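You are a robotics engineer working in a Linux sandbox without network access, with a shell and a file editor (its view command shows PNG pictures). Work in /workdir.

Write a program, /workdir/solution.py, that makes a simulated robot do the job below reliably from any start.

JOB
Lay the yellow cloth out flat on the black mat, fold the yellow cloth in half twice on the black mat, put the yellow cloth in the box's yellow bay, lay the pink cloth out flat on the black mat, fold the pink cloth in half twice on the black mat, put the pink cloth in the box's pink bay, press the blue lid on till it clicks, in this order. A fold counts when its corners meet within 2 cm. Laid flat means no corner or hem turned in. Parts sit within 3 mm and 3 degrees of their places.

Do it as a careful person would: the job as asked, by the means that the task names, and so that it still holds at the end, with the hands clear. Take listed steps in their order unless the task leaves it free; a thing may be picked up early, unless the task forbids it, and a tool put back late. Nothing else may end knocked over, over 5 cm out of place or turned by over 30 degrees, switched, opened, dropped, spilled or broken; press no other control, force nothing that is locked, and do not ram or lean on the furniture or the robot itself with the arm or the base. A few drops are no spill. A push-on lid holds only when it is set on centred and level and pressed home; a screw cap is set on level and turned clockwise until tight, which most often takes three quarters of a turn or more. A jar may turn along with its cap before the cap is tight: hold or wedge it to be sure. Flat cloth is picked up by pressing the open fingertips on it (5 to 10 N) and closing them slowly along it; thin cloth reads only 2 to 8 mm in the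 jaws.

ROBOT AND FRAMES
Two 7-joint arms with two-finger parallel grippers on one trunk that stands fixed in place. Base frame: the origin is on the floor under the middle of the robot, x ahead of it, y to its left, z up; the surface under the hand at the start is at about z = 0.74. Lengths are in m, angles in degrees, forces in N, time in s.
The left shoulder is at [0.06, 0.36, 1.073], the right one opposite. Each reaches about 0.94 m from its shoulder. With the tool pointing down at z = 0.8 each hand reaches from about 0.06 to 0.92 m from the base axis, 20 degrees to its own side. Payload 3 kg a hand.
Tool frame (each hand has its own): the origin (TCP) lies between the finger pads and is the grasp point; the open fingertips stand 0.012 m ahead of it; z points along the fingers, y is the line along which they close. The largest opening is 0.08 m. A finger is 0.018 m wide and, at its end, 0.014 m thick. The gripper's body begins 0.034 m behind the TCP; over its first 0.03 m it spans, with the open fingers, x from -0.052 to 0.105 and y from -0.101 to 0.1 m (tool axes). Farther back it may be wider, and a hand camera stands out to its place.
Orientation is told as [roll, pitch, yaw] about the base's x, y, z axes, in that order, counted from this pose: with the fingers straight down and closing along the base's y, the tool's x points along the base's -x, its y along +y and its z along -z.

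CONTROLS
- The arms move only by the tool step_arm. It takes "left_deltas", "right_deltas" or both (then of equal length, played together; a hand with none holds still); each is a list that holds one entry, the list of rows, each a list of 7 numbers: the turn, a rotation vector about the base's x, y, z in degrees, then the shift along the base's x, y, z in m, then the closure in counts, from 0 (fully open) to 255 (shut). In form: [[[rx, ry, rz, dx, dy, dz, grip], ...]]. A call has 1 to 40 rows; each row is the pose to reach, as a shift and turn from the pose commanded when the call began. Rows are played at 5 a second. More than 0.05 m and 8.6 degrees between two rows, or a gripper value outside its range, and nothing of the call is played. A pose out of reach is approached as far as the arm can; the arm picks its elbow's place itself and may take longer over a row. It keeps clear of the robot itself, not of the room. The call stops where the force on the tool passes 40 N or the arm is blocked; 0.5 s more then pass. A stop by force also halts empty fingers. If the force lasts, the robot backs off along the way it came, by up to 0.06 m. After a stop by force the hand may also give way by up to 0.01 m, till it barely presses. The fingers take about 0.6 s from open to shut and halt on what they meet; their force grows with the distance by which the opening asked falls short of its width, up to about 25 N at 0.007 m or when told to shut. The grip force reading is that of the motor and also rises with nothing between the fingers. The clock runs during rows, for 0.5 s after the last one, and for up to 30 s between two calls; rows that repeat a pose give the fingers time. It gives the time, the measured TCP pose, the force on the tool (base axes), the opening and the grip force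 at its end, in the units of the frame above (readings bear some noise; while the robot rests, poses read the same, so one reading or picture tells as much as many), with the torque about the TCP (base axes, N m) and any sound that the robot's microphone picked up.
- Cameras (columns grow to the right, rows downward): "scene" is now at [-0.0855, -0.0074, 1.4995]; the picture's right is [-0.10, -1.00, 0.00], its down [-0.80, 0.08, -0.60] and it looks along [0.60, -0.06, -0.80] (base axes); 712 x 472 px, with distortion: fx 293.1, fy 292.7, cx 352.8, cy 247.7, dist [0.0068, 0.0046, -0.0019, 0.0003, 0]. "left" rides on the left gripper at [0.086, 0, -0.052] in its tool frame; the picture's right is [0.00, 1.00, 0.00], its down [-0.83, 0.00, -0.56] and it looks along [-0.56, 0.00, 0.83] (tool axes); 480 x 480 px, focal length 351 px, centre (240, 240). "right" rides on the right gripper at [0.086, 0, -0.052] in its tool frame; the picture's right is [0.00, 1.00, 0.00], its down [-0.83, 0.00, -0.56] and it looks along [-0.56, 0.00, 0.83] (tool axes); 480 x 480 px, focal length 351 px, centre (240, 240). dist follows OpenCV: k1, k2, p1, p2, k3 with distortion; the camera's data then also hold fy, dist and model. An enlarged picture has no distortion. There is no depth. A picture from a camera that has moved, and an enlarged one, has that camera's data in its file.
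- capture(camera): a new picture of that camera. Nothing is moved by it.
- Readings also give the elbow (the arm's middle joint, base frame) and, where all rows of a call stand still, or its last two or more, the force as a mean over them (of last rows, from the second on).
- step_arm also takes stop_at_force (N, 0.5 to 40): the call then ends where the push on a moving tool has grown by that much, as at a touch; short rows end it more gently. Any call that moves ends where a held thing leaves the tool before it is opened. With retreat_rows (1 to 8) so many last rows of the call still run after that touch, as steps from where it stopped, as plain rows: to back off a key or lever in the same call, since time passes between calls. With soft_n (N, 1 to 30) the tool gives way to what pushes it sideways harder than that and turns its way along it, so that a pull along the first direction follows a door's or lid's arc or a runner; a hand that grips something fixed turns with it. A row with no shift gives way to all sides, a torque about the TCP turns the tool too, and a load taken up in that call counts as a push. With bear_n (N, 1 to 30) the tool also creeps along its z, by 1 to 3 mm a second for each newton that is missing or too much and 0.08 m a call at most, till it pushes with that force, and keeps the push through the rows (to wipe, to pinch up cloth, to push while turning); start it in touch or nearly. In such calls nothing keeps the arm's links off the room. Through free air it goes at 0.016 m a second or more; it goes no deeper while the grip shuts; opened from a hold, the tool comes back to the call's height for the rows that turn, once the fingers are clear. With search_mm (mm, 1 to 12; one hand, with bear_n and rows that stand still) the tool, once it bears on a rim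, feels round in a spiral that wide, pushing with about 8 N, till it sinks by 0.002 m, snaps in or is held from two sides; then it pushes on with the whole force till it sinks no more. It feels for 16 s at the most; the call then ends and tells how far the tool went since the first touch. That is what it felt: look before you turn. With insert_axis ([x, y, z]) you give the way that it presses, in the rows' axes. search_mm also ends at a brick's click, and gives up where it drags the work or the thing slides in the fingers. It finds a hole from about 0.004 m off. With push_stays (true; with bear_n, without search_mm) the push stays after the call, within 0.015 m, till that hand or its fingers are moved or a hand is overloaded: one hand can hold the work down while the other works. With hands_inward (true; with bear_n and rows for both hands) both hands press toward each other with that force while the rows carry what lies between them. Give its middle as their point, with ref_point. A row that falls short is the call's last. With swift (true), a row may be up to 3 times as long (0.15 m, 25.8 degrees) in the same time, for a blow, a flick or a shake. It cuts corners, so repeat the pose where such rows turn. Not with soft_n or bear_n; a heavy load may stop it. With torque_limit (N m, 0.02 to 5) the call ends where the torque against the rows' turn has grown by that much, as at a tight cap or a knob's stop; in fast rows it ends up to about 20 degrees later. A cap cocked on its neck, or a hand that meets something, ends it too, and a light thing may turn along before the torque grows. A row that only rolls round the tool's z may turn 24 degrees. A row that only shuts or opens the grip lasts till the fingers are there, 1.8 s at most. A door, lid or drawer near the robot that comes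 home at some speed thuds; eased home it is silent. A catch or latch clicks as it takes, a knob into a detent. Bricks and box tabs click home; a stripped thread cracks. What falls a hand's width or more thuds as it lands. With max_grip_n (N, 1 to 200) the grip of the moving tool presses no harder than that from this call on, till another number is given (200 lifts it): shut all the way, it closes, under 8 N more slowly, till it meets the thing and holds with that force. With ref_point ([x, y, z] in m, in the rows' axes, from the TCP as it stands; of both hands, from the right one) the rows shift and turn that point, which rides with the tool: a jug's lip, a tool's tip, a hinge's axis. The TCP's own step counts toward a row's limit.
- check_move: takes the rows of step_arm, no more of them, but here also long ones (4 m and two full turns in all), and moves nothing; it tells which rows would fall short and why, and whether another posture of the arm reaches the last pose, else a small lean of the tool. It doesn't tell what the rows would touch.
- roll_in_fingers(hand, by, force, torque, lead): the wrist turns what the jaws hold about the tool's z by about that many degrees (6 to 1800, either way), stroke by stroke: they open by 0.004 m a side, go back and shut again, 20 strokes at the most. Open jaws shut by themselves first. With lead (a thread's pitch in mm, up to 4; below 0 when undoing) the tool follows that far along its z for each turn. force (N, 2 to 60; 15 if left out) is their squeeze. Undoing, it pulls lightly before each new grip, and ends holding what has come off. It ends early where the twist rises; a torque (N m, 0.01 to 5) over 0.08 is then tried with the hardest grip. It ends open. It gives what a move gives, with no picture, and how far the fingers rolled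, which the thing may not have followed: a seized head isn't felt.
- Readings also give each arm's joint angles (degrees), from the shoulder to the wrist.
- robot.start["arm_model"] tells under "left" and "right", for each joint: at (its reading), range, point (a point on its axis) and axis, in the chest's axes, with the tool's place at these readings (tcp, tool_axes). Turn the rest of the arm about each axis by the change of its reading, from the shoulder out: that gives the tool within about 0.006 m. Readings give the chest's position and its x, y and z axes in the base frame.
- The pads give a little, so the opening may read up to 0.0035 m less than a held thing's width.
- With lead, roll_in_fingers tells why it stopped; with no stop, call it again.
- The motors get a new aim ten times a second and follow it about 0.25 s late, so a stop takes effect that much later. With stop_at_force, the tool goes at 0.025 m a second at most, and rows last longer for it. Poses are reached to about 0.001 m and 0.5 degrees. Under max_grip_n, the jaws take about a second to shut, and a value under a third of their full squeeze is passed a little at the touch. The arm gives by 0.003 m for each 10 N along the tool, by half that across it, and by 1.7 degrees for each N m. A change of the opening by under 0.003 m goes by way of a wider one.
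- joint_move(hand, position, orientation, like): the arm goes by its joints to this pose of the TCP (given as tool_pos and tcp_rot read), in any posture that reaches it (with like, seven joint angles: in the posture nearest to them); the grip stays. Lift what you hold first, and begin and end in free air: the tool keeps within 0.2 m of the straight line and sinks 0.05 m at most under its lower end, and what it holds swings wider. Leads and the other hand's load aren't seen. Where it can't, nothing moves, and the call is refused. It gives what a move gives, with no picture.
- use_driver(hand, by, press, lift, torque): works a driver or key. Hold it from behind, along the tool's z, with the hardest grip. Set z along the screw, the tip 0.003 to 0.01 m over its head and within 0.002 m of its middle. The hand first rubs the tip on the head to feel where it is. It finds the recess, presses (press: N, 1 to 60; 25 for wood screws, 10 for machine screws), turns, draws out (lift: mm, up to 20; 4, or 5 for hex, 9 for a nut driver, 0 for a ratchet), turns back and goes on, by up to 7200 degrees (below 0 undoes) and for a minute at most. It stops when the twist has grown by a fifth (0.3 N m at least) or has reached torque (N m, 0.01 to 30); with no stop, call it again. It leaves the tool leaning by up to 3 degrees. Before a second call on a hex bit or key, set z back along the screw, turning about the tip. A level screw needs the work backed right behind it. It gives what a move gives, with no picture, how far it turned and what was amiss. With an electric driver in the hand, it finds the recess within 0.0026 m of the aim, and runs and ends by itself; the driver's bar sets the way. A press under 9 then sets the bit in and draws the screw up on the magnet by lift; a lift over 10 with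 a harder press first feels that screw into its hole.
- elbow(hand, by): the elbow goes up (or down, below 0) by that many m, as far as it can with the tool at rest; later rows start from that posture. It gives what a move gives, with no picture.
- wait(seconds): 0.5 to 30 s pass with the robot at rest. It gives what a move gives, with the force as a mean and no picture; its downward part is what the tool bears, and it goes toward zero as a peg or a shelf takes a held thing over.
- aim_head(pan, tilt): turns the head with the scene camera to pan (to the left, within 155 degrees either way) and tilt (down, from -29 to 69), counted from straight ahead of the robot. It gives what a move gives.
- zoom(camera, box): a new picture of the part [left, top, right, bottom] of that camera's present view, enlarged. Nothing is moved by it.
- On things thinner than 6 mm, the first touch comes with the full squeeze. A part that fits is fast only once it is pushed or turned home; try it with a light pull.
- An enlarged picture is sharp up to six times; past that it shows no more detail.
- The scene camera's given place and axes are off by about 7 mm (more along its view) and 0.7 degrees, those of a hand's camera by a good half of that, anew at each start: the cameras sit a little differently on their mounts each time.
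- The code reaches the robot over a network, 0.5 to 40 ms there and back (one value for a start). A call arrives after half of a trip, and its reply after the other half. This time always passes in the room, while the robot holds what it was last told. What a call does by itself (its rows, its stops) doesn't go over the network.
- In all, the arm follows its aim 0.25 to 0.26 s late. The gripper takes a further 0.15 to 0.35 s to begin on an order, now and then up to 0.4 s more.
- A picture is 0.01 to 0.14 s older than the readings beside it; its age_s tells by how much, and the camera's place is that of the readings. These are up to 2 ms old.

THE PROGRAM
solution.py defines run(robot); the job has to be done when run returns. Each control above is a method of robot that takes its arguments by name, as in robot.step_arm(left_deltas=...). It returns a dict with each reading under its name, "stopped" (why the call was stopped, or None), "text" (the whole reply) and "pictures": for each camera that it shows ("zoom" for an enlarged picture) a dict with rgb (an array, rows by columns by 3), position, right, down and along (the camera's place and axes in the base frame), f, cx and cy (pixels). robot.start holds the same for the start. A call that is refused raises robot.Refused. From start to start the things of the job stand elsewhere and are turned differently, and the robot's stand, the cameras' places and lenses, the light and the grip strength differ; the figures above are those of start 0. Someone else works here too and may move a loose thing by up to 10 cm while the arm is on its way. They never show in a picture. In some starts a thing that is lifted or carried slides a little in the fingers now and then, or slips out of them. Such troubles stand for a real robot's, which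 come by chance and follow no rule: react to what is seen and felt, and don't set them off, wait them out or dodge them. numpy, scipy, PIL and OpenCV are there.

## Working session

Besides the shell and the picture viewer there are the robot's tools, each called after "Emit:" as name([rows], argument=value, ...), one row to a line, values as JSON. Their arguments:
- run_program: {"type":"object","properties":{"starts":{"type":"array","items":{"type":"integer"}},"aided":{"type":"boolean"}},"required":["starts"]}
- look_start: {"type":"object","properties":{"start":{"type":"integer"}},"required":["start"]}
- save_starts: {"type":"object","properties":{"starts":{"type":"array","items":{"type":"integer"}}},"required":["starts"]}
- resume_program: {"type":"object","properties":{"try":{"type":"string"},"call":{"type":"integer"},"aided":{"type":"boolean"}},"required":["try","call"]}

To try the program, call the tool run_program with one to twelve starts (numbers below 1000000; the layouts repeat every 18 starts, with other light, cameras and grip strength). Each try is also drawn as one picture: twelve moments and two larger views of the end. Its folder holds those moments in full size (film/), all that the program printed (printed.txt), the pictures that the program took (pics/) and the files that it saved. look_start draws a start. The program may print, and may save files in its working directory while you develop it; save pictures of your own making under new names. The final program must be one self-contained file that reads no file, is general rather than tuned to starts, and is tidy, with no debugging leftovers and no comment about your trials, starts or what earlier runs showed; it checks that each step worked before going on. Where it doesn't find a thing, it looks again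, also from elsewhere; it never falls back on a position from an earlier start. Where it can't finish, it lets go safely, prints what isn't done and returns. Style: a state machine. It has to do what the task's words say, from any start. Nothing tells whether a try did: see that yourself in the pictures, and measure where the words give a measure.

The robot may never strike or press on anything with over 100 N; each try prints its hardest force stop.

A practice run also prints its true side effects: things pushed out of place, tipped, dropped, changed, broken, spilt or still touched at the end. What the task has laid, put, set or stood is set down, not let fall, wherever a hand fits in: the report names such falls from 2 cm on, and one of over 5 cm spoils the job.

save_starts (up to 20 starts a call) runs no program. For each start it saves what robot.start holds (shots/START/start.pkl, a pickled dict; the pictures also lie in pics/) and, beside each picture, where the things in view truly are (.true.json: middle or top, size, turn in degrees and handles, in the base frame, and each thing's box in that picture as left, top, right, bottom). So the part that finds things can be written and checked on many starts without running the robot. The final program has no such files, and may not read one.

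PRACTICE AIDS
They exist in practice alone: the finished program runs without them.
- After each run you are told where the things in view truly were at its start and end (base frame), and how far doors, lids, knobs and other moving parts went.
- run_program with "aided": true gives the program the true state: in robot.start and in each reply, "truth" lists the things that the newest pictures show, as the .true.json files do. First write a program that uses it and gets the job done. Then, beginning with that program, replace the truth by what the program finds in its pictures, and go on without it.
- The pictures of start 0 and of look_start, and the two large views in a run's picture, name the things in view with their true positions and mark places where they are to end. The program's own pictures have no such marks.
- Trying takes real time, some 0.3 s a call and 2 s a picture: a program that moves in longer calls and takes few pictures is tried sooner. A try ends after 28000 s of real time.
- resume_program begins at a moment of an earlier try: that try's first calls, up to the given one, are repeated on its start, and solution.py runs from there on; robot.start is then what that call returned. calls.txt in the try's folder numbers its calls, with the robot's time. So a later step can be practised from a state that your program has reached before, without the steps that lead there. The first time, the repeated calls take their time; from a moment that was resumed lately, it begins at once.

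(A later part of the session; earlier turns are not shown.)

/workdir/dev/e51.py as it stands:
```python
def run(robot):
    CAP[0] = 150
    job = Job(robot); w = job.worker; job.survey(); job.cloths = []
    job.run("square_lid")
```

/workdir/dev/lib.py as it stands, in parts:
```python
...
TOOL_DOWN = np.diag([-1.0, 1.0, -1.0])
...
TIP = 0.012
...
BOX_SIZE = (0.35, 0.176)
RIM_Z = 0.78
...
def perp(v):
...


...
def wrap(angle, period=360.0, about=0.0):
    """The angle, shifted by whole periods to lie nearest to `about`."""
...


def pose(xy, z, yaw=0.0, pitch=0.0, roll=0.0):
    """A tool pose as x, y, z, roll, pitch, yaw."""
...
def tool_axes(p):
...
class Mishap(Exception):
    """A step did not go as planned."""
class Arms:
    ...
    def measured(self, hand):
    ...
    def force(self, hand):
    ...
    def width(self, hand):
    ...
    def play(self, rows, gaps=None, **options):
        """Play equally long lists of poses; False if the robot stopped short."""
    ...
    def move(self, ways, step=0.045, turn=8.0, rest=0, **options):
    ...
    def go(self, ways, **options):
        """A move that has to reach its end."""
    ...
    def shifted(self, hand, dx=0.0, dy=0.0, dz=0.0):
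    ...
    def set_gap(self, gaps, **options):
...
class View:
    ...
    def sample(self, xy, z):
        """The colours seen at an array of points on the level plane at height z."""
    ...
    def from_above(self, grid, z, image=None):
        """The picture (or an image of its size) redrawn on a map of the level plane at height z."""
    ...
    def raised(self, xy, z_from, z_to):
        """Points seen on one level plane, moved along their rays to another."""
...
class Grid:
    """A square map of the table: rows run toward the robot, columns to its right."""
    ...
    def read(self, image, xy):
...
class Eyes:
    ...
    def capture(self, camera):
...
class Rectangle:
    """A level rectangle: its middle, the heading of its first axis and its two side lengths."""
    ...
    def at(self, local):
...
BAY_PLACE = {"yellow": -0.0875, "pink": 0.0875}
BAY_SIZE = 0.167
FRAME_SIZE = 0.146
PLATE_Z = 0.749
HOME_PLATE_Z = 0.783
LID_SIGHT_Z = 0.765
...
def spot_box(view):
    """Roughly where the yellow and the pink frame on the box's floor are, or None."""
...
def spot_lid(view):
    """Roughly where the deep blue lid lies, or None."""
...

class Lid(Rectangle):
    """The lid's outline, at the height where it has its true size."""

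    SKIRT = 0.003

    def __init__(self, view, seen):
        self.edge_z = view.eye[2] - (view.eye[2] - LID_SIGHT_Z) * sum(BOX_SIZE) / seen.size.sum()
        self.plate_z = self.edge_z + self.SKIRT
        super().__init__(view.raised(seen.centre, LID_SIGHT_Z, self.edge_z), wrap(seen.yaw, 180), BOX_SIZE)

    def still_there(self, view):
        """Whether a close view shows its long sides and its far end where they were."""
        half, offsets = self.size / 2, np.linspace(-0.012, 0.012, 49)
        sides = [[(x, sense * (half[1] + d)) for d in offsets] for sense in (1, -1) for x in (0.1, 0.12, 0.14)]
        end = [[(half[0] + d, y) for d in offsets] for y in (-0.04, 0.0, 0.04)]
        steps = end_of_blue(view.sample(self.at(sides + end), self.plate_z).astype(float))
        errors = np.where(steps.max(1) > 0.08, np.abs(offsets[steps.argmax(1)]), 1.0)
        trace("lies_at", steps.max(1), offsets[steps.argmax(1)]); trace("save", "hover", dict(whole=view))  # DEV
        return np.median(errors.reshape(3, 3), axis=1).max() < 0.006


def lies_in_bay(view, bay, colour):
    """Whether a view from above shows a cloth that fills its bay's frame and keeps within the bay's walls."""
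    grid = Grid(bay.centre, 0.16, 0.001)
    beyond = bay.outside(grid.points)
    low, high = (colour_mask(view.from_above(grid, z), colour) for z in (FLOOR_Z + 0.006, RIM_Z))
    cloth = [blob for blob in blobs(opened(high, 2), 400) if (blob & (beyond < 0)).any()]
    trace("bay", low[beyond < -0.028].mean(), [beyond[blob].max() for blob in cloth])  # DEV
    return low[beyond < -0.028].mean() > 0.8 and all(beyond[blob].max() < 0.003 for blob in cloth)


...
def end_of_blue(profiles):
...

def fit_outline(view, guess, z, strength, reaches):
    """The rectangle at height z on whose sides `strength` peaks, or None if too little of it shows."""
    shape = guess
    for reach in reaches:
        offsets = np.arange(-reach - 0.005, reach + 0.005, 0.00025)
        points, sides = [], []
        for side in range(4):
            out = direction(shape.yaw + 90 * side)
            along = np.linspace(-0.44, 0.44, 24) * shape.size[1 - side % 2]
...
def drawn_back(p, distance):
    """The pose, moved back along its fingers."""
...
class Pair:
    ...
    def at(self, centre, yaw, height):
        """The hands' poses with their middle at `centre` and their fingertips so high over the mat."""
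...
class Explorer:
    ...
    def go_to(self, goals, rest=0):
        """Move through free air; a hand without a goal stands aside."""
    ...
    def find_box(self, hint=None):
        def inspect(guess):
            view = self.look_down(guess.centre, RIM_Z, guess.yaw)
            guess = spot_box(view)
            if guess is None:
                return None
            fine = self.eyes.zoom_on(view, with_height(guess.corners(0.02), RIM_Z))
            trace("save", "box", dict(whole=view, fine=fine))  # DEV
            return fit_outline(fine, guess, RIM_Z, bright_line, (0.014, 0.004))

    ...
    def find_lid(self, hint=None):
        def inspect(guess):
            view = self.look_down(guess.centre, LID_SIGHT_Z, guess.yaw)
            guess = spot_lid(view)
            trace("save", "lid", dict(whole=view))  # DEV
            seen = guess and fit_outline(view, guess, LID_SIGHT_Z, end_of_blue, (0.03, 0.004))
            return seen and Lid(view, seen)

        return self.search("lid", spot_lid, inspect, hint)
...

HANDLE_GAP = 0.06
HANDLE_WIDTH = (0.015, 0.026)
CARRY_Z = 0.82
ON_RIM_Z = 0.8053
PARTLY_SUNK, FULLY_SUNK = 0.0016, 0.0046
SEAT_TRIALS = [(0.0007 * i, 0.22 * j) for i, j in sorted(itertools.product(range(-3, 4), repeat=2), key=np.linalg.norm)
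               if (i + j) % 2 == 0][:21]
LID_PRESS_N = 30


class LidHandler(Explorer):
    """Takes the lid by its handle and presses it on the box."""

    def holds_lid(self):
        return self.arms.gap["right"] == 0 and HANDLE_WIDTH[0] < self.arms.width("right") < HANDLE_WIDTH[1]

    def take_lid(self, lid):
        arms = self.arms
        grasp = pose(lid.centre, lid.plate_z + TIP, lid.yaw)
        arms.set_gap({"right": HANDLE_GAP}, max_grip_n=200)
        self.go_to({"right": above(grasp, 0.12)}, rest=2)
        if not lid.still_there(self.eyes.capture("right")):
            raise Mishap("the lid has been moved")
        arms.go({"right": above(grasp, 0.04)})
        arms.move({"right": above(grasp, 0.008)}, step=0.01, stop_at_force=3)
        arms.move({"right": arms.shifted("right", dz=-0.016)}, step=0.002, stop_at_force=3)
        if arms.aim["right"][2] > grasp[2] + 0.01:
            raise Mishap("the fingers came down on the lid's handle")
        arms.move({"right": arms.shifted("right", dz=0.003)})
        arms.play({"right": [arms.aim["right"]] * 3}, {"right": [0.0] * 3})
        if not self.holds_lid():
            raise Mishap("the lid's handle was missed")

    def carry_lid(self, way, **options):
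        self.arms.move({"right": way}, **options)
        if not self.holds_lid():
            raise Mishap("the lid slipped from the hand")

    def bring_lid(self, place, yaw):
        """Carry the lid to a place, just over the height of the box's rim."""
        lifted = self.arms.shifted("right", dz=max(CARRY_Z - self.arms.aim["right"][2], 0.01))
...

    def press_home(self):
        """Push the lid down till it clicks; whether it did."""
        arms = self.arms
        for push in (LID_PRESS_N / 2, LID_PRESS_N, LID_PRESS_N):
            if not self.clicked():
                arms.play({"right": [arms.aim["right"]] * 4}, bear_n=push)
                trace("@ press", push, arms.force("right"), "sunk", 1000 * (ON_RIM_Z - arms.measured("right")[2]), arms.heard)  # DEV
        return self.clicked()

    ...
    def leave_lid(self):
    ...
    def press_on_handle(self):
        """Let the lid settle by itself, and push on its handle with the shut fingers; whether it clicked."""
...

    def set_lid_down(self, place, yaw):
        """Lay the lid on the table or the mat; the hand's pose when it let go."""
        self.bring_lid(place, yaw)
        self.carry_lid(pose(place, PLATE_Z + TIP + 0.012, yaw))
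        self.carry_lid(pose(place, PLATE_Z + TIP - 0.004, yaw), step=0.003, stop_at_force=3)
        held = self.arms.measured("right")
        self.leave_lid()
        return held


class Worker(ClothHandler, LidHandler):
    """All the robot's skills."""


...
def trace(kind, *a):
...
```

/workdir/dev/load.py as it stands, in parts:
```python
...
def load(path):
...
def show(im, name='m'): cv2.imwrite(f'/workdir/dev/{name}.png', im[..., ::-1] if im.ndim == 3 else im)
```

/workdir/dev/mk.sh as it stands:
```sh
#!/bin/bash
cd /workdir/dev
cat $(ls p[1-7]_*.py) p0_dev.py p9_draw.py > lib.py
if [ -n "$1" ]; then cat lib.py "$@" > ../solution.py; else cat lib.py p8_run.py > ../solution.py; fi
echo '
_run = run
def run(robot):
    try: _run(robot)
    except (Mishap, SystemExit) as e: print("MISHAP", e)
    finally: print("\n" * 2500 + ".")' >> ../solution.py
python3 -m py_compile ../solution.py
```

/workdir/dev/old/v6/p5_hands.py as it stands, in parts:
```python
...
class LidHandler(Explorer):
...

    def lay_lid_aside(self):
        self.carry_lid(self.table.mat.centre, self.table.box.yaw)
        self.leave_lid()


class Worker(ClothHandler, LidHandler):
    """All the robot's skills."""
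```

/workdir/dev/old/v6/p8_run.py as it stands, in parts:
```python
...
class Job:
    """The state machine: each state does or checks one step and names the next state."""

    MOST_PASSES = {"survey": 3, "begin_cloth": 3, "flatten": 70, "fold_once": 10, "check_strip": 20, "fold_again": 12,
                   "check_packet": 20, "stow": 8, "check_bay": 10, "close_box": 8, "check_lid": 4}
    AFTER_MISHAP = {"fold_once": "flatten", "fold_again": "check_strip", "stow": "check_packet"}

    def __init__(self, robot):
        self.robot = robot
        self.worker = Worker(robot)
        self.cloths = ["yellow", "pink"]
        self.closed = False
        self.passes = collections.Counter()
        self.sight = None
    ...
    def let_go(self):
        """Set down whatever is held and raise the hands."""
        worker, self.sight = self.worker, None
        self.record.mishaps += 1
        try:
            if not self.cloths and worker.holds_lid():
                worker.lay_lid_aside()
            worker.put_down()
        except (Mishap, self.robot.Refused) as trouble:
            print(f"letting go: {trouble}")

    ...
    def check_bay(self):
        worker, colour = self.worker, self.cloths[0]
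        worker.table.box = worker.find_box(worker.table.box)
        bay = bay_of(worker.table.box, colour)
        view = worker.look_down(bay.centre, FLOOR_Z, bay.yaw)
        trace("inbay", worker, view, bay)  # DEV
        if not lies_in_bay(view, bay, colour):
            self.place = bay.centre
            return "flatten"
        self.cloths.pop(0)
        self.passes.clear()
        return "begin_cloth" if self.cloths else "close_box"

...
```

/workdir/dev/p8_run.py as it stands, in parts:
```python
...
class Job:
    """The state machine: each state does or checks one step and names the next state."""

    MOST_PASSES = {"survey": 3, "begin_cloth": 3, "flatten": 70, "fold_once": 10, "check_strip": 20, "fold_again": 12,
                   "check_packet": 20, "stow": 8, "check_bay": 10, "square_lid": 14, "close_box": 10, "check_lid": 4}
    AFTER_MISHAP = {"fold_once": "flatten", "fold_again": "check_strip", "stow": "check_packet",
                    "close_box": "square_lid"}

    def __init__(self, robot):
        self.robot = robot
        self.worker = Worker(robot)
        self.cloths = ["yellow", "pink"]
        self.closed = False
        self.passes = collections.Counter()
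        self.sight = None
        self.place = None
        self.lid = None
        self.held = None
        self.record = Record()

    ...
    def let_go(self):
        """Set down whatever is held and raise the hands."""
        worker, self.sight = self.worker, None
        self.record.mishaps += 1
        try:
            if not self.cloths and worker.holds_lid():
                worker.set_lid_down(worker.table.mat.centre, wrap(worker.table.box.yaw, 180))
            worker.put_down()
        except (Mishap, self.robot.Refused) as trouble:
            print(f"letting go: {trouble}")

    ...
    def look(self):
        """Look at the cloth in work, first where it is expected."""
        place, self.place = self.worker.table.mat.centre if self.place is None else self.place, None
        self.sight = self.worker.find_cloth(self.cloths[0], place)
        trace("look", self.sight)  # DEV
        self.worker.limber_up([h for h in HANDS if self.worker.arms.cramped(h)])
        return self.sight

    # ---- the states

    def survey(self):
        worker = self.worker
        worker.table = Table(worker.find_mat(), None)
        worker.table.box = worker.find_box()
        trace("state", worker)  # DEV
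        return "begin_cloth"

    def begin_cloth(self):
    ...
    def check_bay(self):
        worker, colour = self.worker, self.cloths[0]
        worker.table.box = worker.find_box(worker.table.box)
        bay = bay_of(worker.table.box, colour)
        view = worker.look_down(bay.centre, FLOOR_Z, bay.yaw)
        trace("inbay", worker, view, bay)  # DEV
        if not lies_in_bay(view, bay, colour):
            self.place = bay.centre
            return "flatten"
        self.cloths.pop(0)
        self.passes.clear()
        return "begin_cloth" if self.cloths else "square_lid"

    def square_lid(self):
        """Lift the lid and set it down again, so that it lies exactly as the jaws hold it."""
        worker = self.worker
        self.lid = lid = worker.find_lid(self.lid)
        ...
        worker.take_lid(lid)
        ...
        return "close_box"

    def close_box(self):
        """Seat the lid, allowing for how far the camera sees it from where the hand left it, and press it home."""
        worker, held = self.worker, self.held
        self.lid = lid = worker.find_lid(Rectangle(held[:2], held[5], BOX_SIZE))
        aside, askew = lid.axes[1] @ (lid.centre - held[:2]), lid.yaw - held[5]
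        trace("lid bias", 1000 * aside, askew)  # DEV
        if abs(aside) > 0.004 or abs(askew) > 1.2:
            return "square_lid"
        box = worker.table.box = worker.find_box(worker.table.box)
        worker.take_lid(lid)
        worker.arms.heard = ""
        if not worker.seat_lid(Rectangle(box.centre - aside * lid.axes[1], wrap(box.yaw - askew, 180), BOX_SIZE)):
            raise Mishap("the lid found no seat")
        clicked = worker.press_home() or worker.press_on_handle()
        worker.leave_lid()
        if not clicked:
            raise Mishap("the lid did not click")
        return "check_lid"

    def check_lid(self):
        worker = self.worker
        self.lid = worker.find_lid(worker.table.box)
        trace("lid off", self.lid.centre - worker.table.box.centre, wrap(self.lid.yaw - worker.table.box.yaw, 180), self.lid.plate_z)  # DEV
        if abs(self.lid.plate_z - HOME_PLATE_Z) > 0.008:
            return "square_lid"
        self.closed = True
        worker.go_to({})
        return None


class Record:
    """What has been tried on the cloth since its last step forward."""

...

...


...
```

```bash
cd /workdir/dev; grep -n -B7 -A6 'slipped' ../runs/117_start4/printed.txt | sed -E 's/L \[[^R]*R /R /' | cut -c1-260; ls ../runs/117_start4 ../runs/117_start4/pics | tr '\n' ' '; grep lies_at ../runs/117_start5/printed.txt
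```

```text
46-   . t=47.1 r53 R [0.742, -0.414, 0.801] [0, 0, 5] F[0, 0, 0] w0.0598 g0 e[0.34, -0.35, 1.24]  
47-   . t=48.9 r54 R [0.742, -0.415, 0.769] [0, 0, 5] F[0, -1, 0] w0.0598 g0 e[0.35, -0.35, 1.22] {'stop_at_force': 3} 
48-   . t=50.7 r55 R [0.742, -0.415, 0.762] [0, 0, 5] F[-1, 0, -1] w0.0598 g0 e[0.35, -0.35, 1.22] {'stop_at_force': 3} STOP:stopped in row 6 (right hand): the force on the tool changed by as much as was asked; the commanded pose now lies on the row's line, as
49-   . t=51.4 r56 R [0.742, -0.416, 0.765] [0, 0, 5] F[0, 0, 1] w0.0598 g0 e[0.36, -0.36, 1.22]  
50-   . t=53.3 r57 R [0.742, -0.416, 0.765] [0, 0, 5] F[0, 0, 1] w0.0200 g27 e[0.36, -0.36, 1.22]  
51-   . t=54.4 r58 R [0.742, -0.416, 0.821] [0, 0, 5] F[0, 0, -3] w0.0200 g27 e[0.33, -0.35, 1.25]  
52-   . t=56.5 r60 R [0.67, -0.242, 0.821] [0, 0, 1] F[0, 1, -1] w0.0000 g21 e[0.29, -0.29, 1.29]  STOP:stopped in row 8 (right hand): the held thing left the tool; the commanded pose is now the measured one
53:close_box: the lid slipped from the hand
54-   . t=57.9 r60 R [0.67, -0.244, 0.821] [0, 0, 1] F[0, 1, 0] w0.0358 g0 e[0.29, -0.29, 1.29]  
55-   . t=58.6 r61 R [0.67, -0.244, 0.859] [0, 0, 1] F[0, -1, 0] w0.0358 g0 e[0.28, -0.29, 1.31]  
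56-STATE square_lid 2 t 59
57-   . t=60.2 r62 R [0.722, -0.408, 1.044] [-3, 22, 5] F[0, 0, 0] w0.0795 g0 e[0.32, -0.35, 1.26] {'swift': True} 
58-saved 07_lid real 63
59-outline [0.7157, -0.3494] 3.3743 [0.3489, 0.1797] [5, 24, 3, 24]
../runs/117_start4: 01_box.pkl 02_lid.pkl 03_hover.pkl 04_lid.pkl 05_box.pkl 06_hover.pkl 07_lid.pkl 08_lid.pkl 09_lid.pkl 10_lid.pkl 11_lid.pkl 12_lid.pkl 13_lid.pkl 14_lid.pkl 15_lid.pkl 16_lid.pkl 17_lid.pkl 18_lid.pkl 19_lid.pkl 20_lid.pkl 21_lid.pkl 22_lid.pkl 23_lid.pkl 24_lid.pkl 25_lid.pkl 26_lid.pkl 27_lid.pkl calls.txt film film.png pics printed.txt solution.py  ../runs/117_start4/pics: 000_left.json 000_left.png 000_right.json 000_right.png 000_scene.json 000_scene.png 002_scene.json 002_scene.png 003_scene.json 003_scene.png 004_zoom.json 004_zoom.png 006_left.json 006_left.png 007_right.json 007_right.png 009_left.json 009_left.png 010_right.json 010_right.png 013_scene.json 013_scene.png 015_right.json 015_right.png 016_zoom.json 016_zoom.png 019_scene.json 019_scene.png 021_right.json 021_right.png 024_right.json 024_right.png 040_right.json 040_right.png 042_right.json 042_right.png 043_zoom.json 043_zoom.png 047_right.json 047_right.png 061_right.json 061_right.png 063_scene.json 063_scene.png 065_right.json 065_right.png 067_left.json 067_left.png 070_left.json 070_left.png 072_right.json 072_right.png 074_right.json 074_right.png 077_left.json 077_left.png 079_left.json 079_left.png 081_right.json 081_right.png 084_right.json 084_right.png 087_scene.json 087_scene.png 089_right.json 089_right.png 091_scene.json 091_scene.png 093_right.json 093_right.png 095_scene.json 095_scene.png 096_right.json 096_right.png 100_right.json 100_right.png 103_scene.json 103_scene.png 105_right.json 105_right.png 107_left.json 107_left.png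 110_left.json 110_left.png 112_right.json 112_right.png 114_right.json 114_right.png 117_left.json 117_left.png 119_left.json 119_left.png 121_right.json 121_right.png 124_right.json 124_right.png 127_scene.json 127_scene.png 129_right.json 129_right.png 131_scene.json 131_scene.png 133_right.json 133_right.png 135_scene.json 135_scene.png 136_right.json 136_right.png 140_right.json 140_right.png 142_scene.json 142_scene.png 144_right.json 144_right.png 146_left.json 146_left.png 149_left.json 149_left.png 151_right.json 151_right.png 153_right.json 153_right.png 155_left.json 155_left.png 158_left.json 158_left.png 160_right.json 160_right.png 162_right.json 162_right.png 165_scene.json 165_scene.png 167_right.json 167_right.png 169_scene.json 169_scene.png 171_right.json 171_right.png 173_scene.json 173_scene.png 175_right.json 175_right.png lies_at [0.548, 0.5419, 0.5198, 0.5771, 0.5612, 0.3446, 0.4361, 0.4565, 0.4289] [0.0, 0.0, 0.0, -0.003, -0.003, -0.002, -0.005, -0.0045, -0.004]
lies_at [0.5537, 0.5368, 0.4758, 0.563, 0.5712, 0.4608, 0.4411, 0.4425, 0.4195] [-0.001, -0.001, -0.0005, -0.0025, -0.003, -0.008, -0.007, -0.0065, -0.0065]
lies_at [0.5566, 0.5317, 0.4766, 0.5734, 0.5704, 0.4393, 0.4453, 0.4344, 0.4275] [-0.0005, -0.0005, 0.0005, -0.0025, -0.0025, -0.0085, -0.0045, -0.004, -0.004]
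lies_at [0.5454, 0.5346, 0.4084, 0.5771, 0.5595, 0.462, 0.4355, 0.4276, 0.4366] [-0.001, -0.001, -0.0005, -0.002, -0.002, -0.0095, -0.004, -0.0035, -0.0035]
```

View /workdir/runs/117_start4/film.png

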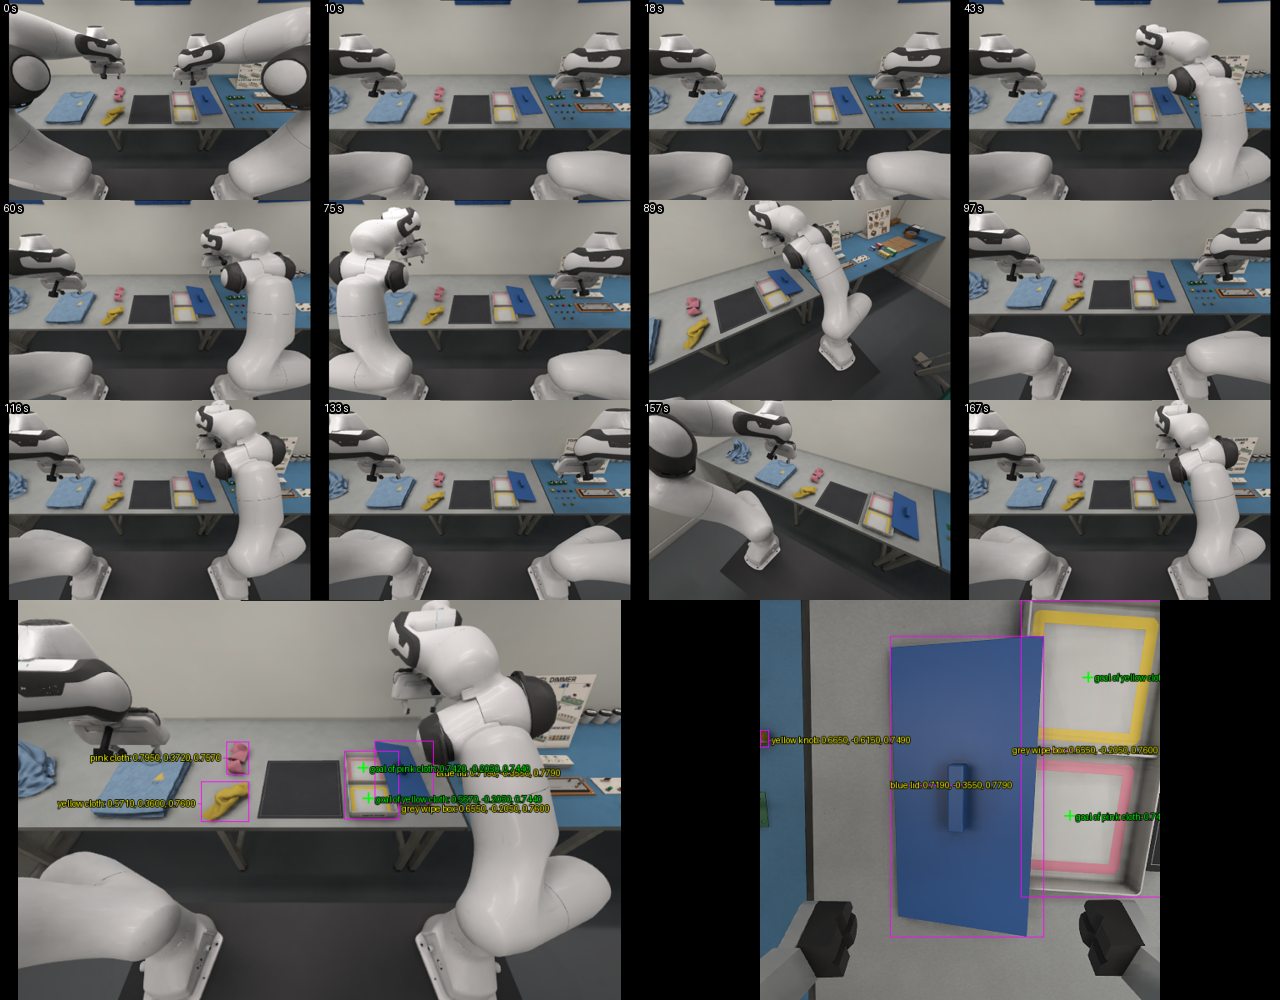

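```bash
cd /workdir/dev
python3 - <<'E'
s=open('p3_box.py').read()
a=s.index("class Lid(Rectangle):"); b=s.index("def lies_in_bay(")
s=s[:a]+'''def still_there(view, lid):
    """Whether a close view shows the lid's long sides and its far end where they were."""
    (length, width), offsets = np.array(BOX_SIZE) / 2, np.linspace(-0.016, 0.016, 65)
    sides = [[(x, sense * (width + d)) for d in offsets] for sense in (1, -1) for x in (0.09, 0.11, 0.13)]
    end = [[(length + d, y) for d in offsets] for y in (-0.04, 0.0, 0.04)]
    points = on_plate(lid, sides + end)
    steps = end_of_blue(view.sample(points[..., :2], points[..., 2]).astype(float))
    errors = np.where(steps.max(1) > 0.08, np.abs(offsets[steps.argmax(1)]), 1.0)
    trace("lies_at", steps.max(1), offsets[steps.argmax(1)]); trace("save", "hover", dict(whole=view))  # DEV
    return np.median(errors.reshape(3, 3), axis=1).max() < 0.009


'''+s[b:]
a=s.index("def fit_outline(")
s=s[:a]+'''def on_plate(p, local):
    """Points on a flat thing at the pose p, from their places along its length and its width."""
    return p[:3] + np.asarray(local, float) @ (tool_axes(p) @ TOOL_DOWN)[:, :2].T


def fit_plate(view, p, size, strength, reaches):
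    """The pose near p of a rectangle on whose sides `strength` peaks, or None if too little of it shows."""
    normals = np.array([[1, 0], [0, 1], [-1, 0], [0, -1]])
    for reach in reaches:
        offsets = np.arange(-reach - 0.005, reach + 0.005, 0.00025)
        rays, sides = [], []
        for side, out in enumerate(normals):
            along = np.linspace(-0.44, 0.44, 24) * size[1 - side % 2]
            local = out * (size[side % 2] / 2 + offsets)[None, :, None] + perp(out) * along[:, None, None]
            rows = [on_plate(p, local + perp(out) * s) for s in (0.0, -0.002, 0.002)]
            profiles = np.mean([view.sample(r[..., :2], r[..., 2]) for r in rows], 0)
            for row, peaks in zip(rows[0][:, 20:-20], strength(profiles)[:, 20:-20]):
                if peaks.max() > 0.02:
                    rays.append(row[np.argmax(peaks)] - view.eye)
                    sides.append(side)
        rays, sides = np.reshape(rays, (-1, 3)), np.array(sides, int)

        def misfit(q):
            axes = tool_axes(q) @ TOOL_DOWN
            eye, ways = (view.eye - q[:3]) @ axes, rays @ axes
            local = eye[:2] - ways[:, :2] * eye[2] / ways[:, 2:]
            return np.append((local * normals[sides]).sum(1) - np.take(size, sides % 2) / 2, q[3:5] / 20000) / 0.0005

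        for loss in ("soft_l1", "cauchy"):
            p = optimize.least_squares(misfit, p, loss=loss, x_scale=[0.001] * 3 + [0.3] * 3).x
    fitting = np.bincount(sides[np.abs(misfit(p)[:-2]) < 2], minlength=4)
    trace("outline", p, fitting)  # DEV
    return p if fitting.min() >= 6 else None


def measure_box(view, guess):
    rim = fit_plate(view, pose(guess.centre, RIM_Z, guess.yaw), RIM_SIZE, bright_line, (0.014, 0.004))
    return None if rim is None else Rectangle(view.raised(rim[:2], rim[2], RIM_Z), rim[5], BOX_SIZE)


def measure_lid(view, guess):
    """The pose of the lid's top; it may lean on the box."""
    edge = fit_plate(view, pose(guess.centre, LID_SIGHT_Z, wrap(guess.yaw, 180)), BOX_SIZE, end_of_blue, (0.03, 0.004))
    if edge is None:
        return None
    leaning = np.linalg.norm(edge[3:5]) > 3
    return pose(edge, edge[2] + 0.003, edge[5], edge[4] * leaning, edge[3] * leaning)
'''
s=s.replace("BAY_SIZE = 0.167\n","RIM_SIZE = (0.346, 0.172)\nBAY_SIZE = 0.167\n")
open('p3_box.py','w').write(s)

s=open('p5_hands.py').read()
s=s.replace("return fit_outline(fine, guess, RIM_Z, bright_line, (0.014, 0.004))","return measure_box(fine, guess)")
s=s.replace('''            seen = guess and fit_outline(view, guess, LID_SIGHT_Z, end_of_blue, (0.03, 0.004))
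            return seen and Lid(view, seen)
''','''            return guess and measure_lid(view, guess)
''')
a=s.index("HANDLE_GAP = 0.06"); b=s.index("    def press_home(self):")
s=s[:a]+'''HANDLE_GAP = 0.06
HANDLE_WIDTH = (0.015, 0.026)
CARRY_Z = 0.82
PLUG_SIZE = np.array([0.341, 0.167])
LID_PRESS_N = 30


class LidHandler(Explorer):
    """Takes the lid by its handle and presses it on the box."""

    def holds_lid(self):
        return self.arms.gap["right"] == 0 and HANDLE_WIDTH[0] < self.arms.width("right") < HANDLE_WIDTH[1]

    def take_lid(self, lid):
        """Feel for the lid's top on both sides of its handle, and grip the handle just above it."""
        arms, grasp = self.arms, drawn_back(lid, TIP)
        arms.set_gap({"right": HANDLE_GAP}, max_grip_n=200)
        self.go_to({"right": drawn_back(grasp, 0.12)}, rest=2)
        if not still_there(self.eyes.capture("right"), lid):
            raise Mishap("the lid has been moved")
        arms.go({"right": drawn_back(grasp, 0.04)})
        if not arms.move({"right": drawn_back(grasp, 0.009)}, step=0.01, stop_at_force=3):
            raise Mishap("the fingers met something above the lid")
        arms.move({"right": drawn_back(grasp, -0.008)}, step=0.002, stop_at_force=3)
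        arms.move({"right": drawn_back(arms.aim["right"], 0.003)})
        arms.play({"right": [arms.aim["right"]] * 3}, {"right": [0.0] * 3})
        if not self.holds_lid():
            raise Mishap("the lid's handle was missed")

    def carry_lid(self, way, **options):
        done = self.arms.move({"right": way}, **options)
        if not self.holds_lid():
            raise Mishap("the lid slipped from the hand")
        return done

    def bring_lid(self, place, yaw):
        """Carry the lid level, just over the height of the box's rim, to a place."""
        now = self.arms.aim["right"]
        self.carry_lid(pose(now, max(CARRY_Z, now[2] + 0.01), now[5]), step=0.02, rest=1)
        self.carry_lid(pose(place, CARRY_Z, yaw), step=0.03, rest=2)

    def lower_lid(self, depth, push):
        """Lower the lid till it touches; the hand's height there."""
        if self.carry_lid(self.arms.shifted("right", dz=-depth), step=0.003, stop_at_force=push):
            raise Mishap("the lid met nothing to rest on")
        return self.arms.measured("right")[2]

    def seat_lid(self):
        """Dip one corner of the lid's plug into the box, draw it up to the end wall and the side wall, and level it."""
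        box = Rectangle(self.table.box.centre, wrap(self.table.box.yaw, 180), BOX_SIZE)
        clear, past = 0.007, 0.004
        self.bring_lid(box.at([-clear, clear]), box.yaw)
        on_rim = self.lower_lid(0.022, 6)

        def tipped(along, across, pitch, roll, depth=0.004):
            drop = np.sin(np.radians([pitch, roll])) @ PLUG_SIZE / 2
            return pose(box.at([along, across]), on_rim + drop - depth, box.yaw, pitch, roll)

        self.carry_lid([tipped(-clear, clear, 0, 0, -0.005), tipped(-clear, clear, 1.5, 2.5, -0.001)])
        for stage in ((-clear, clear, 1.5, 2.5), (past, clear, 1.5, 2.5), (past, clear, 0, 2.5), (past, -past, 0, 2.5),
                      (past, -past, 0, 0)):
            self.carry_lid(tipped(*stage), step=0.003, turn=0.6, stop_at_force=10)
            trace("@", stage, self.arms.force("right").round(), self.arms.reply["right_moment"], bool(self.arms.reply["stopped"]))  # DEV
        sunk = on_rim - self.lower_lid(0.008, 5)
        trace("@ rim", on_rim, "sunk", 1000 * sunk, self.arms.reply["right_moment"])  # DEV
        if sunk < 0.0035:
            raise Mishap("the lid found no seat")
        self.carry_lid(tipped(0, 0, 0, 0, sunk - 0.001), step=0.003, stop_at_force=10)

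'''+s[b:]
s=s.replace('''"sunk", 1000 * (ON_RIM_Z - arms.measured("right")[2]), arms.heard''','''arms.measured("right")[2], arms.heard''')
a=s.index("    def set_lid_down(self"); b=s.index("class Worker(")
s=s[:a]+'''    def lay_lid_aside(self):
        self.bring_lid(self.table.mat.centre, wrap(self.table.box.yaw, 180))
        self.carry_lid(self.arms.shifted("right", dz=-0.04))
        self.lower_lid(0.03, 4)
        self.leave_lid()


'''+s[b:]
open('p5_hands.py','w').write(s)

s=open('p8_run.py').read()
a=s.index("    def square_lid(self):"); b=s.index("class Record:")
s=s[:a]+'''    def close_box(self):
        worker = self.worker
        lid = self.look_for_lid()
        if lid[2] > PLATE_Z + 0.012:
            worker.take_lid(lid)
            worker.lay_lid_aside()
            self.place = worker.table.mat.centre
            return "close_box"
        worker.table.box = worker.find_box(worker.table.box)
        worker.take_lid(lid)
        worker.arms.heard = ""
        worker.seat_lid()
        clicked = worker.press_home() or worker.press_on_handle()
        worker.leave_lid()
        self.place = worker.table.box.centre
        return "check_lid" if clicked else "close_box"

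    def check_lid(self):
        lid, box = self.look_for_lid(), self.worker.table.box
        trace("lid off", lid[:2] - box.centre, wrap(lid[5] - box.yaw, 180))  # DEV
        if abs(lid[2] - HOME_PLATE_Z) > 0.008 or lid[3:5].any():
            return "close_box"
        self.closed = True
        self.worker.go_to({})
        return None


'''+s[b:]
s=s.replace('''    # ---- the states
''','''    def look_for_lid(self):
        hint = None if self.place is None else Rectangle(self.place, self.worker.table.box.yaw, BOX_SIZE)
        self.place = None
        lid = self.worker.find_lid(hint)
        trace("lid", lid)  # DEV
        return lid

    # ---- the states
''')
s=s.replace('''else "square_lid"''','''else "close_box"''').replace('''"square_lid": 14, "close_box": 10,''','''"close_box": 16,''')
s=s.replace('''"stow": "check_packet",
                    "close_box": "square_lid"}''','''"stow": "check_packet"}''')
s=s.replace("worker.set_lid_down(worker.table.mat.centre, wrap(worker.table.box.yaw, 180))","worker.lay_lid_aside()")
s=s.replace("        self.lid = None\n        self.held = None\n","")
open('p8_run.py','w').write(s)
E
sed -i 's/square_lid/close_box/' e51.py; ./mk.sh p8_run.py e51.py; cat load.py | head -30
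cat > t10.py <<'E'
from load import *
from lib import *
import glob, lib
for f in sorted(glob.glob('../runs/117*/0[1-9]_lid.pkl')+glob.glob('../runs/109*/0[1-4]_lid.pkl')):
    v=load(f)['whole']; g=spot_lid(v); print(f[8:], end=' ')
    print(None) if g is None else measure_lid(v,g)
for f in sorted(glob.glob('../runs/117*/01_box.pkl')+glob.glob('../runs/093*/*_box.pkl')+glob.glob('../runs/1[01]*/*_box.pkl')[:6]):
    d=load(f); g=spot_box(d['whole']); print(f[8:], end=' ')
    b=measure_box(d['fine'],g); print('      ', b and (b.centre.round(4), round(b.yaw,2)))
E
python3 t10.py | grep -v '^spot' | sed 's/spot [0-9.]*//'
```

```text
import pickle, cv2, numpy as np
import lib
def load(path):
    def back(o):
        if isinstance(o, tuple) and len(o) == 2 and o[0] == 'View':
            v = lib.View.__new__(lib.View); v.__dict__.update(o[1]); v.rgb = cv2.imdecode(v.rgb, 1); return v
        if isinstance(o, tuple) and len(o) == 2 and o[0] == 'Rect':
            v = lib.Rectangle.__new__(lib.Rectangle); v.__dict__.update(o[1]); return v
        if isinstance(o, (list, tuple)): return [back(i) for i in o]
        if isinstance(o, dict): return {k: back(v) for k, v in o.items()}
        return o
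    return back(pickle.load(open(path, 'rb')))
def show(im, name='m'): cv2.imwrite(f'/workdir/dev/{name}.png', im[..., ::-1] if im.ndim == 3 else im)
109_start0/02_lid.pkl outline [0.492, -0.4786, 0.7493, -0.144, 0.084, 2.0586] [24, 24, 24, 24]
109_start0/03_lid.pkl outline [0.4919, -0.4788, 0.7499, -0.16, 0.042, 2.0302] [24, 24, 24, 24]
109_start0/04_lid.pkl outline [0.4918, -0.4787, 0.7498, -0.1405, 0.0572, 2.0471] [24, 24, 24, 24]
109_start4/02_lid.pkl outline [0.744, -0.4131, 0.7471, -0.2315, 0.366, 5.1099] [24, 24, 24, 24]
109_start4/04_lid.pkl outline [0.6558, -0.2065, 0.7801, -0.072, 0.1853, 0.1615] [24, 24, 24, 24]
117_start2/02_lid.pkl outline [0.5978, -0.4685, 0.7464, -0.0253, 0.303, -3.6412] [24, 24, 24, 24]
117_start2/04_lid.pkl outline [0.5975, -0.4691, 0.7457, -0.0212, 0.2157, -3.2171] [24, 24, 24, 24]
117_start2/07_lid.pkl None
117_start2/08_lid.pkl outline [0.4987, 0.0209, 0.7481, 0.2069, 2.0589, 1.1931] [24, 24, 24, 5]
117_start3/02_lid.pkl outline [0.6148, -0.546, 0.7486, -0.2344, 0.1375, -10.4786] [23, 24, 24, 20]
117_start3/04_lid.pkl outline [0.6163, -0.5451, 0.7486, -0.065, -0.2576, -10.4028] [23, 24, 24, 21]
117_start3/07_lid.pkl outline [0.6043, -0.3045, 0.7818, 0.0426, 0.2767, 0.164] [24, 24, 24, 24]
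117_start4/02_lid.pkl outline [0.7444, -0.4131, 0.7472, -0.0699, 0.3932, 5.139] [24, 24, 24, 24]
117_start4/04_lid.pkl outline [0.7433, -0.4154, 0.7471, -0.1324, 0.4507, 5.379] [24, 24, 24, 24]
117_start4/07_lid.pkl outline [0.7187, -0.3549, 0.7677, 13.5063, 0.7967, 3.507] [24, 24, 24, 24]
117_start4/08_lid.pkl outline [0.7193, -0.3543, 0.7678, 13.5858, 0.6509, 3.4749] [24, 24, 24, 24]
117_start4/09_lid.pkl outline [0.7192, -0.3545, 0.7682, 13.6376, 0.6184, 3.4627] [24, 24, 24, 24]
117_start5/02_lid.pkl outline [0.5638, -0.49, 0.7496, 0.0679, 0.5003, -4.8772] [24, 24, 24, 24]
117_start5/04_lid.pkl outline [0.5638, -0.4892, 0.7506, 0.0309, 0.0865, -5.3998] [24, 23, 24, 24]
117_start5/07_lid.pkl outline [0.5629, -0.4887, 0.7496, -0.0018, 0.0758, -5.5113] [24, 24, 24, 24]
117_start5/09_lid.pkl outline [0.5639, -0.4882, 0.7496, -0.0278, 0.5352, -6.1706] [24, 24, 24, 24]
093_start1/03_box.pkl outline [0.5536, -0.2037, 0.7777, 0.3927, 0.0098, 0.2255] [24, 24, 24, 8]
       (array([ 0.5536, -0.2037]), 0.23)
093_start1/04_box.pkl outline [0.5541, -0.2039, 0.7781, 0.2427, 0.317, 0.3166] [24, 24, 24, 16]
       (array([ 0.5541, -0.2039]), 0.32)
093_start1/07_box.pkl outline [0.5544, -0.2037, 0.7781, 0.1944, 0.4323, 0.3507] [24, 24, 24, 18]
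       (array([ 0.5545, -0.2037]), 0.35)
093_start1/11_box.pkl outline [0.5504, -0.2032, 0.7784, 0.1267, 0.1407, 0.4988] [24, 24, 24, 16]
       (array([ 0.5504, -0.2032]), 0.5)
109_start0/01_box.pkl outline [0.4551, -0.2543, 0.781, -0.089, 0.0748, -0.5048] [24, 24, 24, 22]
       (array([ 0.4551, -0.2542]), -0.5)
109_start4/01_box.pkl outline [0.6555, -0.2057, 0.7776, -0.0692, 0.1486, 0.1143] [24, 24, 24, 20]
       (array([ 0.6553, -0.2058]), 0.11)
116_start4/01_box.pkl outline [0.6554, -0.2057, 0.778, -0.0456, 0.0254, 0.1487] [24, 24, 24, 21]
       (array([ 0.6553, -0.2057]), 0.15)
116_start4/09_box.pkl outline [0.6552, -0.2057, 0.778, 0.0129, 0.0028, 0.147] [24, 24, 24, 19]
       (array([ 0.6551, -0.2058]), 0.15)
117_start2/01_box.pkl outline [0.5046, -0.2558, 0.7773, 0.0876, -0.1895, 0.3616] [24, 24, 24, 24]
       (array([ 0.5046, -0.2558]), 0.36)
117_start3/01_box.pkl outline [0.6044, -0.3046, 0.7801, 0.1538, -0.015, 0.1184] [24, 24, 24, 24]
       (array([ 0.6044, -0.3046]), 0.12)
117_start3/01_box.pkl outline [0.6044, -0.3046, 0.7801, 0.1538, -0.015, 0.1184] [24, 24, 24, 24]
       (array([ 0.6044, -0.3046]), 0.12)
117_start3/05_box.pkl outline [0.6044, -0.3045, 0.78, 0.2054, 0.0867, 0.1268] [24, 24, 24, 24]
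       (array([ 0.6044, -0.3045]), 0.13)
117_start4/01_box.pkl outline [0.6553, -0.2058, 0.778, 0.0068, 0.1048, 0.1697] [24, 24, 24, 19]
       (array([ 0.6551, -0.2059]), 0.17)
117_start5/01_box.pkl outline [0.5552, -0.2538, 0.7815, 0.0849, 0.0469, -0.7148] [24, 24, 24, 8]
       (array([ 0.5552, -0.2538]), -0.71)
```

```bash
cd /workdir/dev; cat > t11.py <<'E'
from load import *
from lib import *
ims=[]
for f in ['../runs/117_start5/01_box.pkl','../runs/093_start1/03_box.pkl']:
    d=load(f); g=spot_box(d['whole']); b=measure_box(d['fine'],g)
    ims.append(d['fine'].from_above(Grid(b.centre,0.2,0.0006),RIM_Z)[:,130:540])
show(np.hstack(ims))
E
rm -f m.png; python3 t11.py
```

```text
spot 0.8894
outline [0.5552, -0.2538, 0.7815, 0.0849, 0.0469, -0.7148] [24, 24, 24, 8]
spot 0.8968
outline [0.5536, -0.2037, 0.7777, 0.3927, 0.0098, 0.2255] [24, 24, 24, 8]
```

View /workdir/dev/m.png

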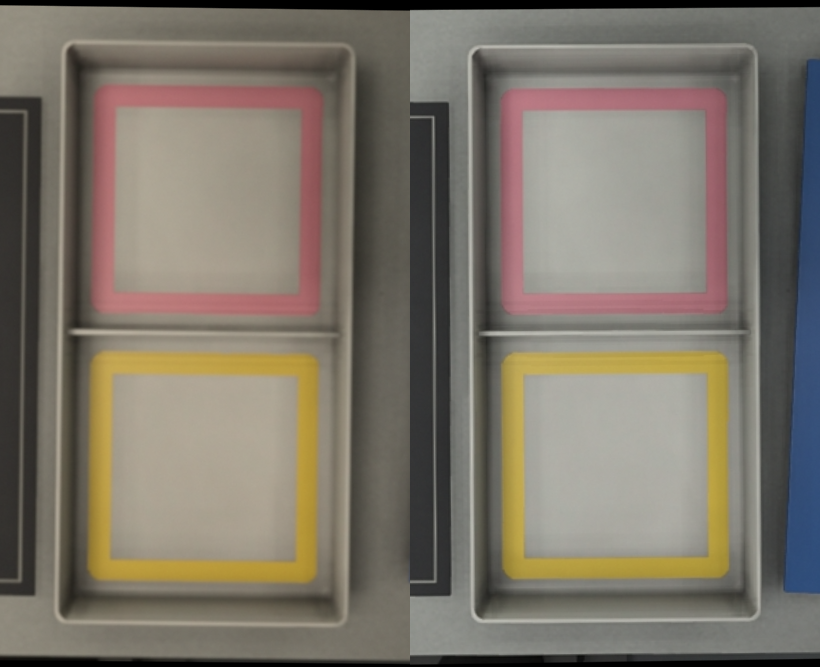

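```bash
cd /workdir/dev
python3 - <<'E'
s=open('p3_box.py').read()
s=s.replace('''def fit_plate(view, p, size, strength, reaches):
    """The pose near p of a rectangle on whose sides `strength` peaks, or None if too little of it shows."""
''','''def fit_plate(view, p, size, strength, reaches, level):
    """The pose near p of a rectangle on whose sides `strength` peaks, or None if too little of it shows.

    Three sides do for a rectangle that is known to be level.
    """
''')
s=s.replace('''            return np.append((local * normals[sides]).sum(1) - np.take(size, sides % 2) / 2, q[3:5] / 20000) / 0.0005
''','''            beyond = (local * normals[sides]).sum(1) - np.take(size, sides % 2) / 2
            return np.append(beyond / 0.0005, q[3:5] * (10 if level else 0.1))
''')
s=s.replace("return p if fitting.min() >= 6 else None","return p if sorted(fitting)[1 if level else 0] >= 8 else None")
s=s.replace("bright_line, (0.014, 0.004))","bright_line, (0.014, 0.004), level=True)")
s=s.replace('''    edge = fit_plate(view, pose(guess.centre, LID_SIGHT_Z, wrap(guess.yaw, 180)), BOX_SIZE, end_of_blue, (0.03, 0.004))
''','''    edge = fit_plate(view, pose(guess.centre, LID_SIGHT_Z, wrap(guess.yaw, 180)), BOX_SIZE, end_of_blue, (0.03, 0.004),
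                     level=False)
''')
open('p3_box.py','w').write(s)
E
./mk.sh p8_run.py e51.py; python3 t10.py | grep -v '^spot' | sed 's/spot [0-9.]*//' | tail -26 | grep outline
```

```text
093_start1/04_box.pkl outline [0.5537, -0.2039, 0.7781, 0.0384, 0.0532, 0.2856] [24, 24, 24, 17]
093_start1/07_box.pkl outline [0.5542, -0.2036, 0.7781, 0.039, 0.3153, 0.3372] [24, 24, 24, 15]
093_start1/11_box.pkl outline [0.5502, -0.2032, 0.7784, 0.0354, 0.0105, 0.4884] [24, 24, 24, 18]
109_start0/01_box.pkl outline [0.455, -0.2543, 0.781, -0.0125, 0.0119, -0.5086] [24, 24, 24, 23]
109_start4/01_box.pkl outline [0.6553, -0.2057, 0.7775, -0.0122, 0.0181, 0.1114] [24, 24, 24, 19]
116_start4/01_box.pkl outline [0.6554, -0.2057, 0.778, -0.0073, 0.0224, 0.1422] [24, 24, 24, 21]
116_start4/09_box.pkl outline [0.6552, -0.2057, 0.778, 0.0063, 0.001, 0.1469] [24, 24, 24, 19]
117_start2/01_box.pkl outline [0.5048, -0.2558, 0.7773, 0.0155, -0.0216, 0.3652] [24, 24, 24, 24]
117_start3/01_box.pkl outline [0.6045, -0.3045, 0.7801, 0.0335, -0.0084, 0.1081] [24, 24, 24, 24]
117_start3/01_box.pkl outline [0.6045, -0.3045, 0.7801, 0.0335, -0.0084, 0.1081] [24, 24, 24, 24]
117_start3/05_box.pkl outline [0.6043, -0.3045, 0.78, 0.0592, 0.0134, 0.1242] [24, 24, 24, 24]
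117_start4/01_box.pkl outline [0.6552, -0.2058, 0.778, 0.0056, 0.0191, 0.1643] [24, 24, 24, 18]
117_start5/01_box.pkl outline [0.5551, -0.2538, 0.7815, 0.0108, 0.0019, -0.7229] [24, 24, 24, 8]
```

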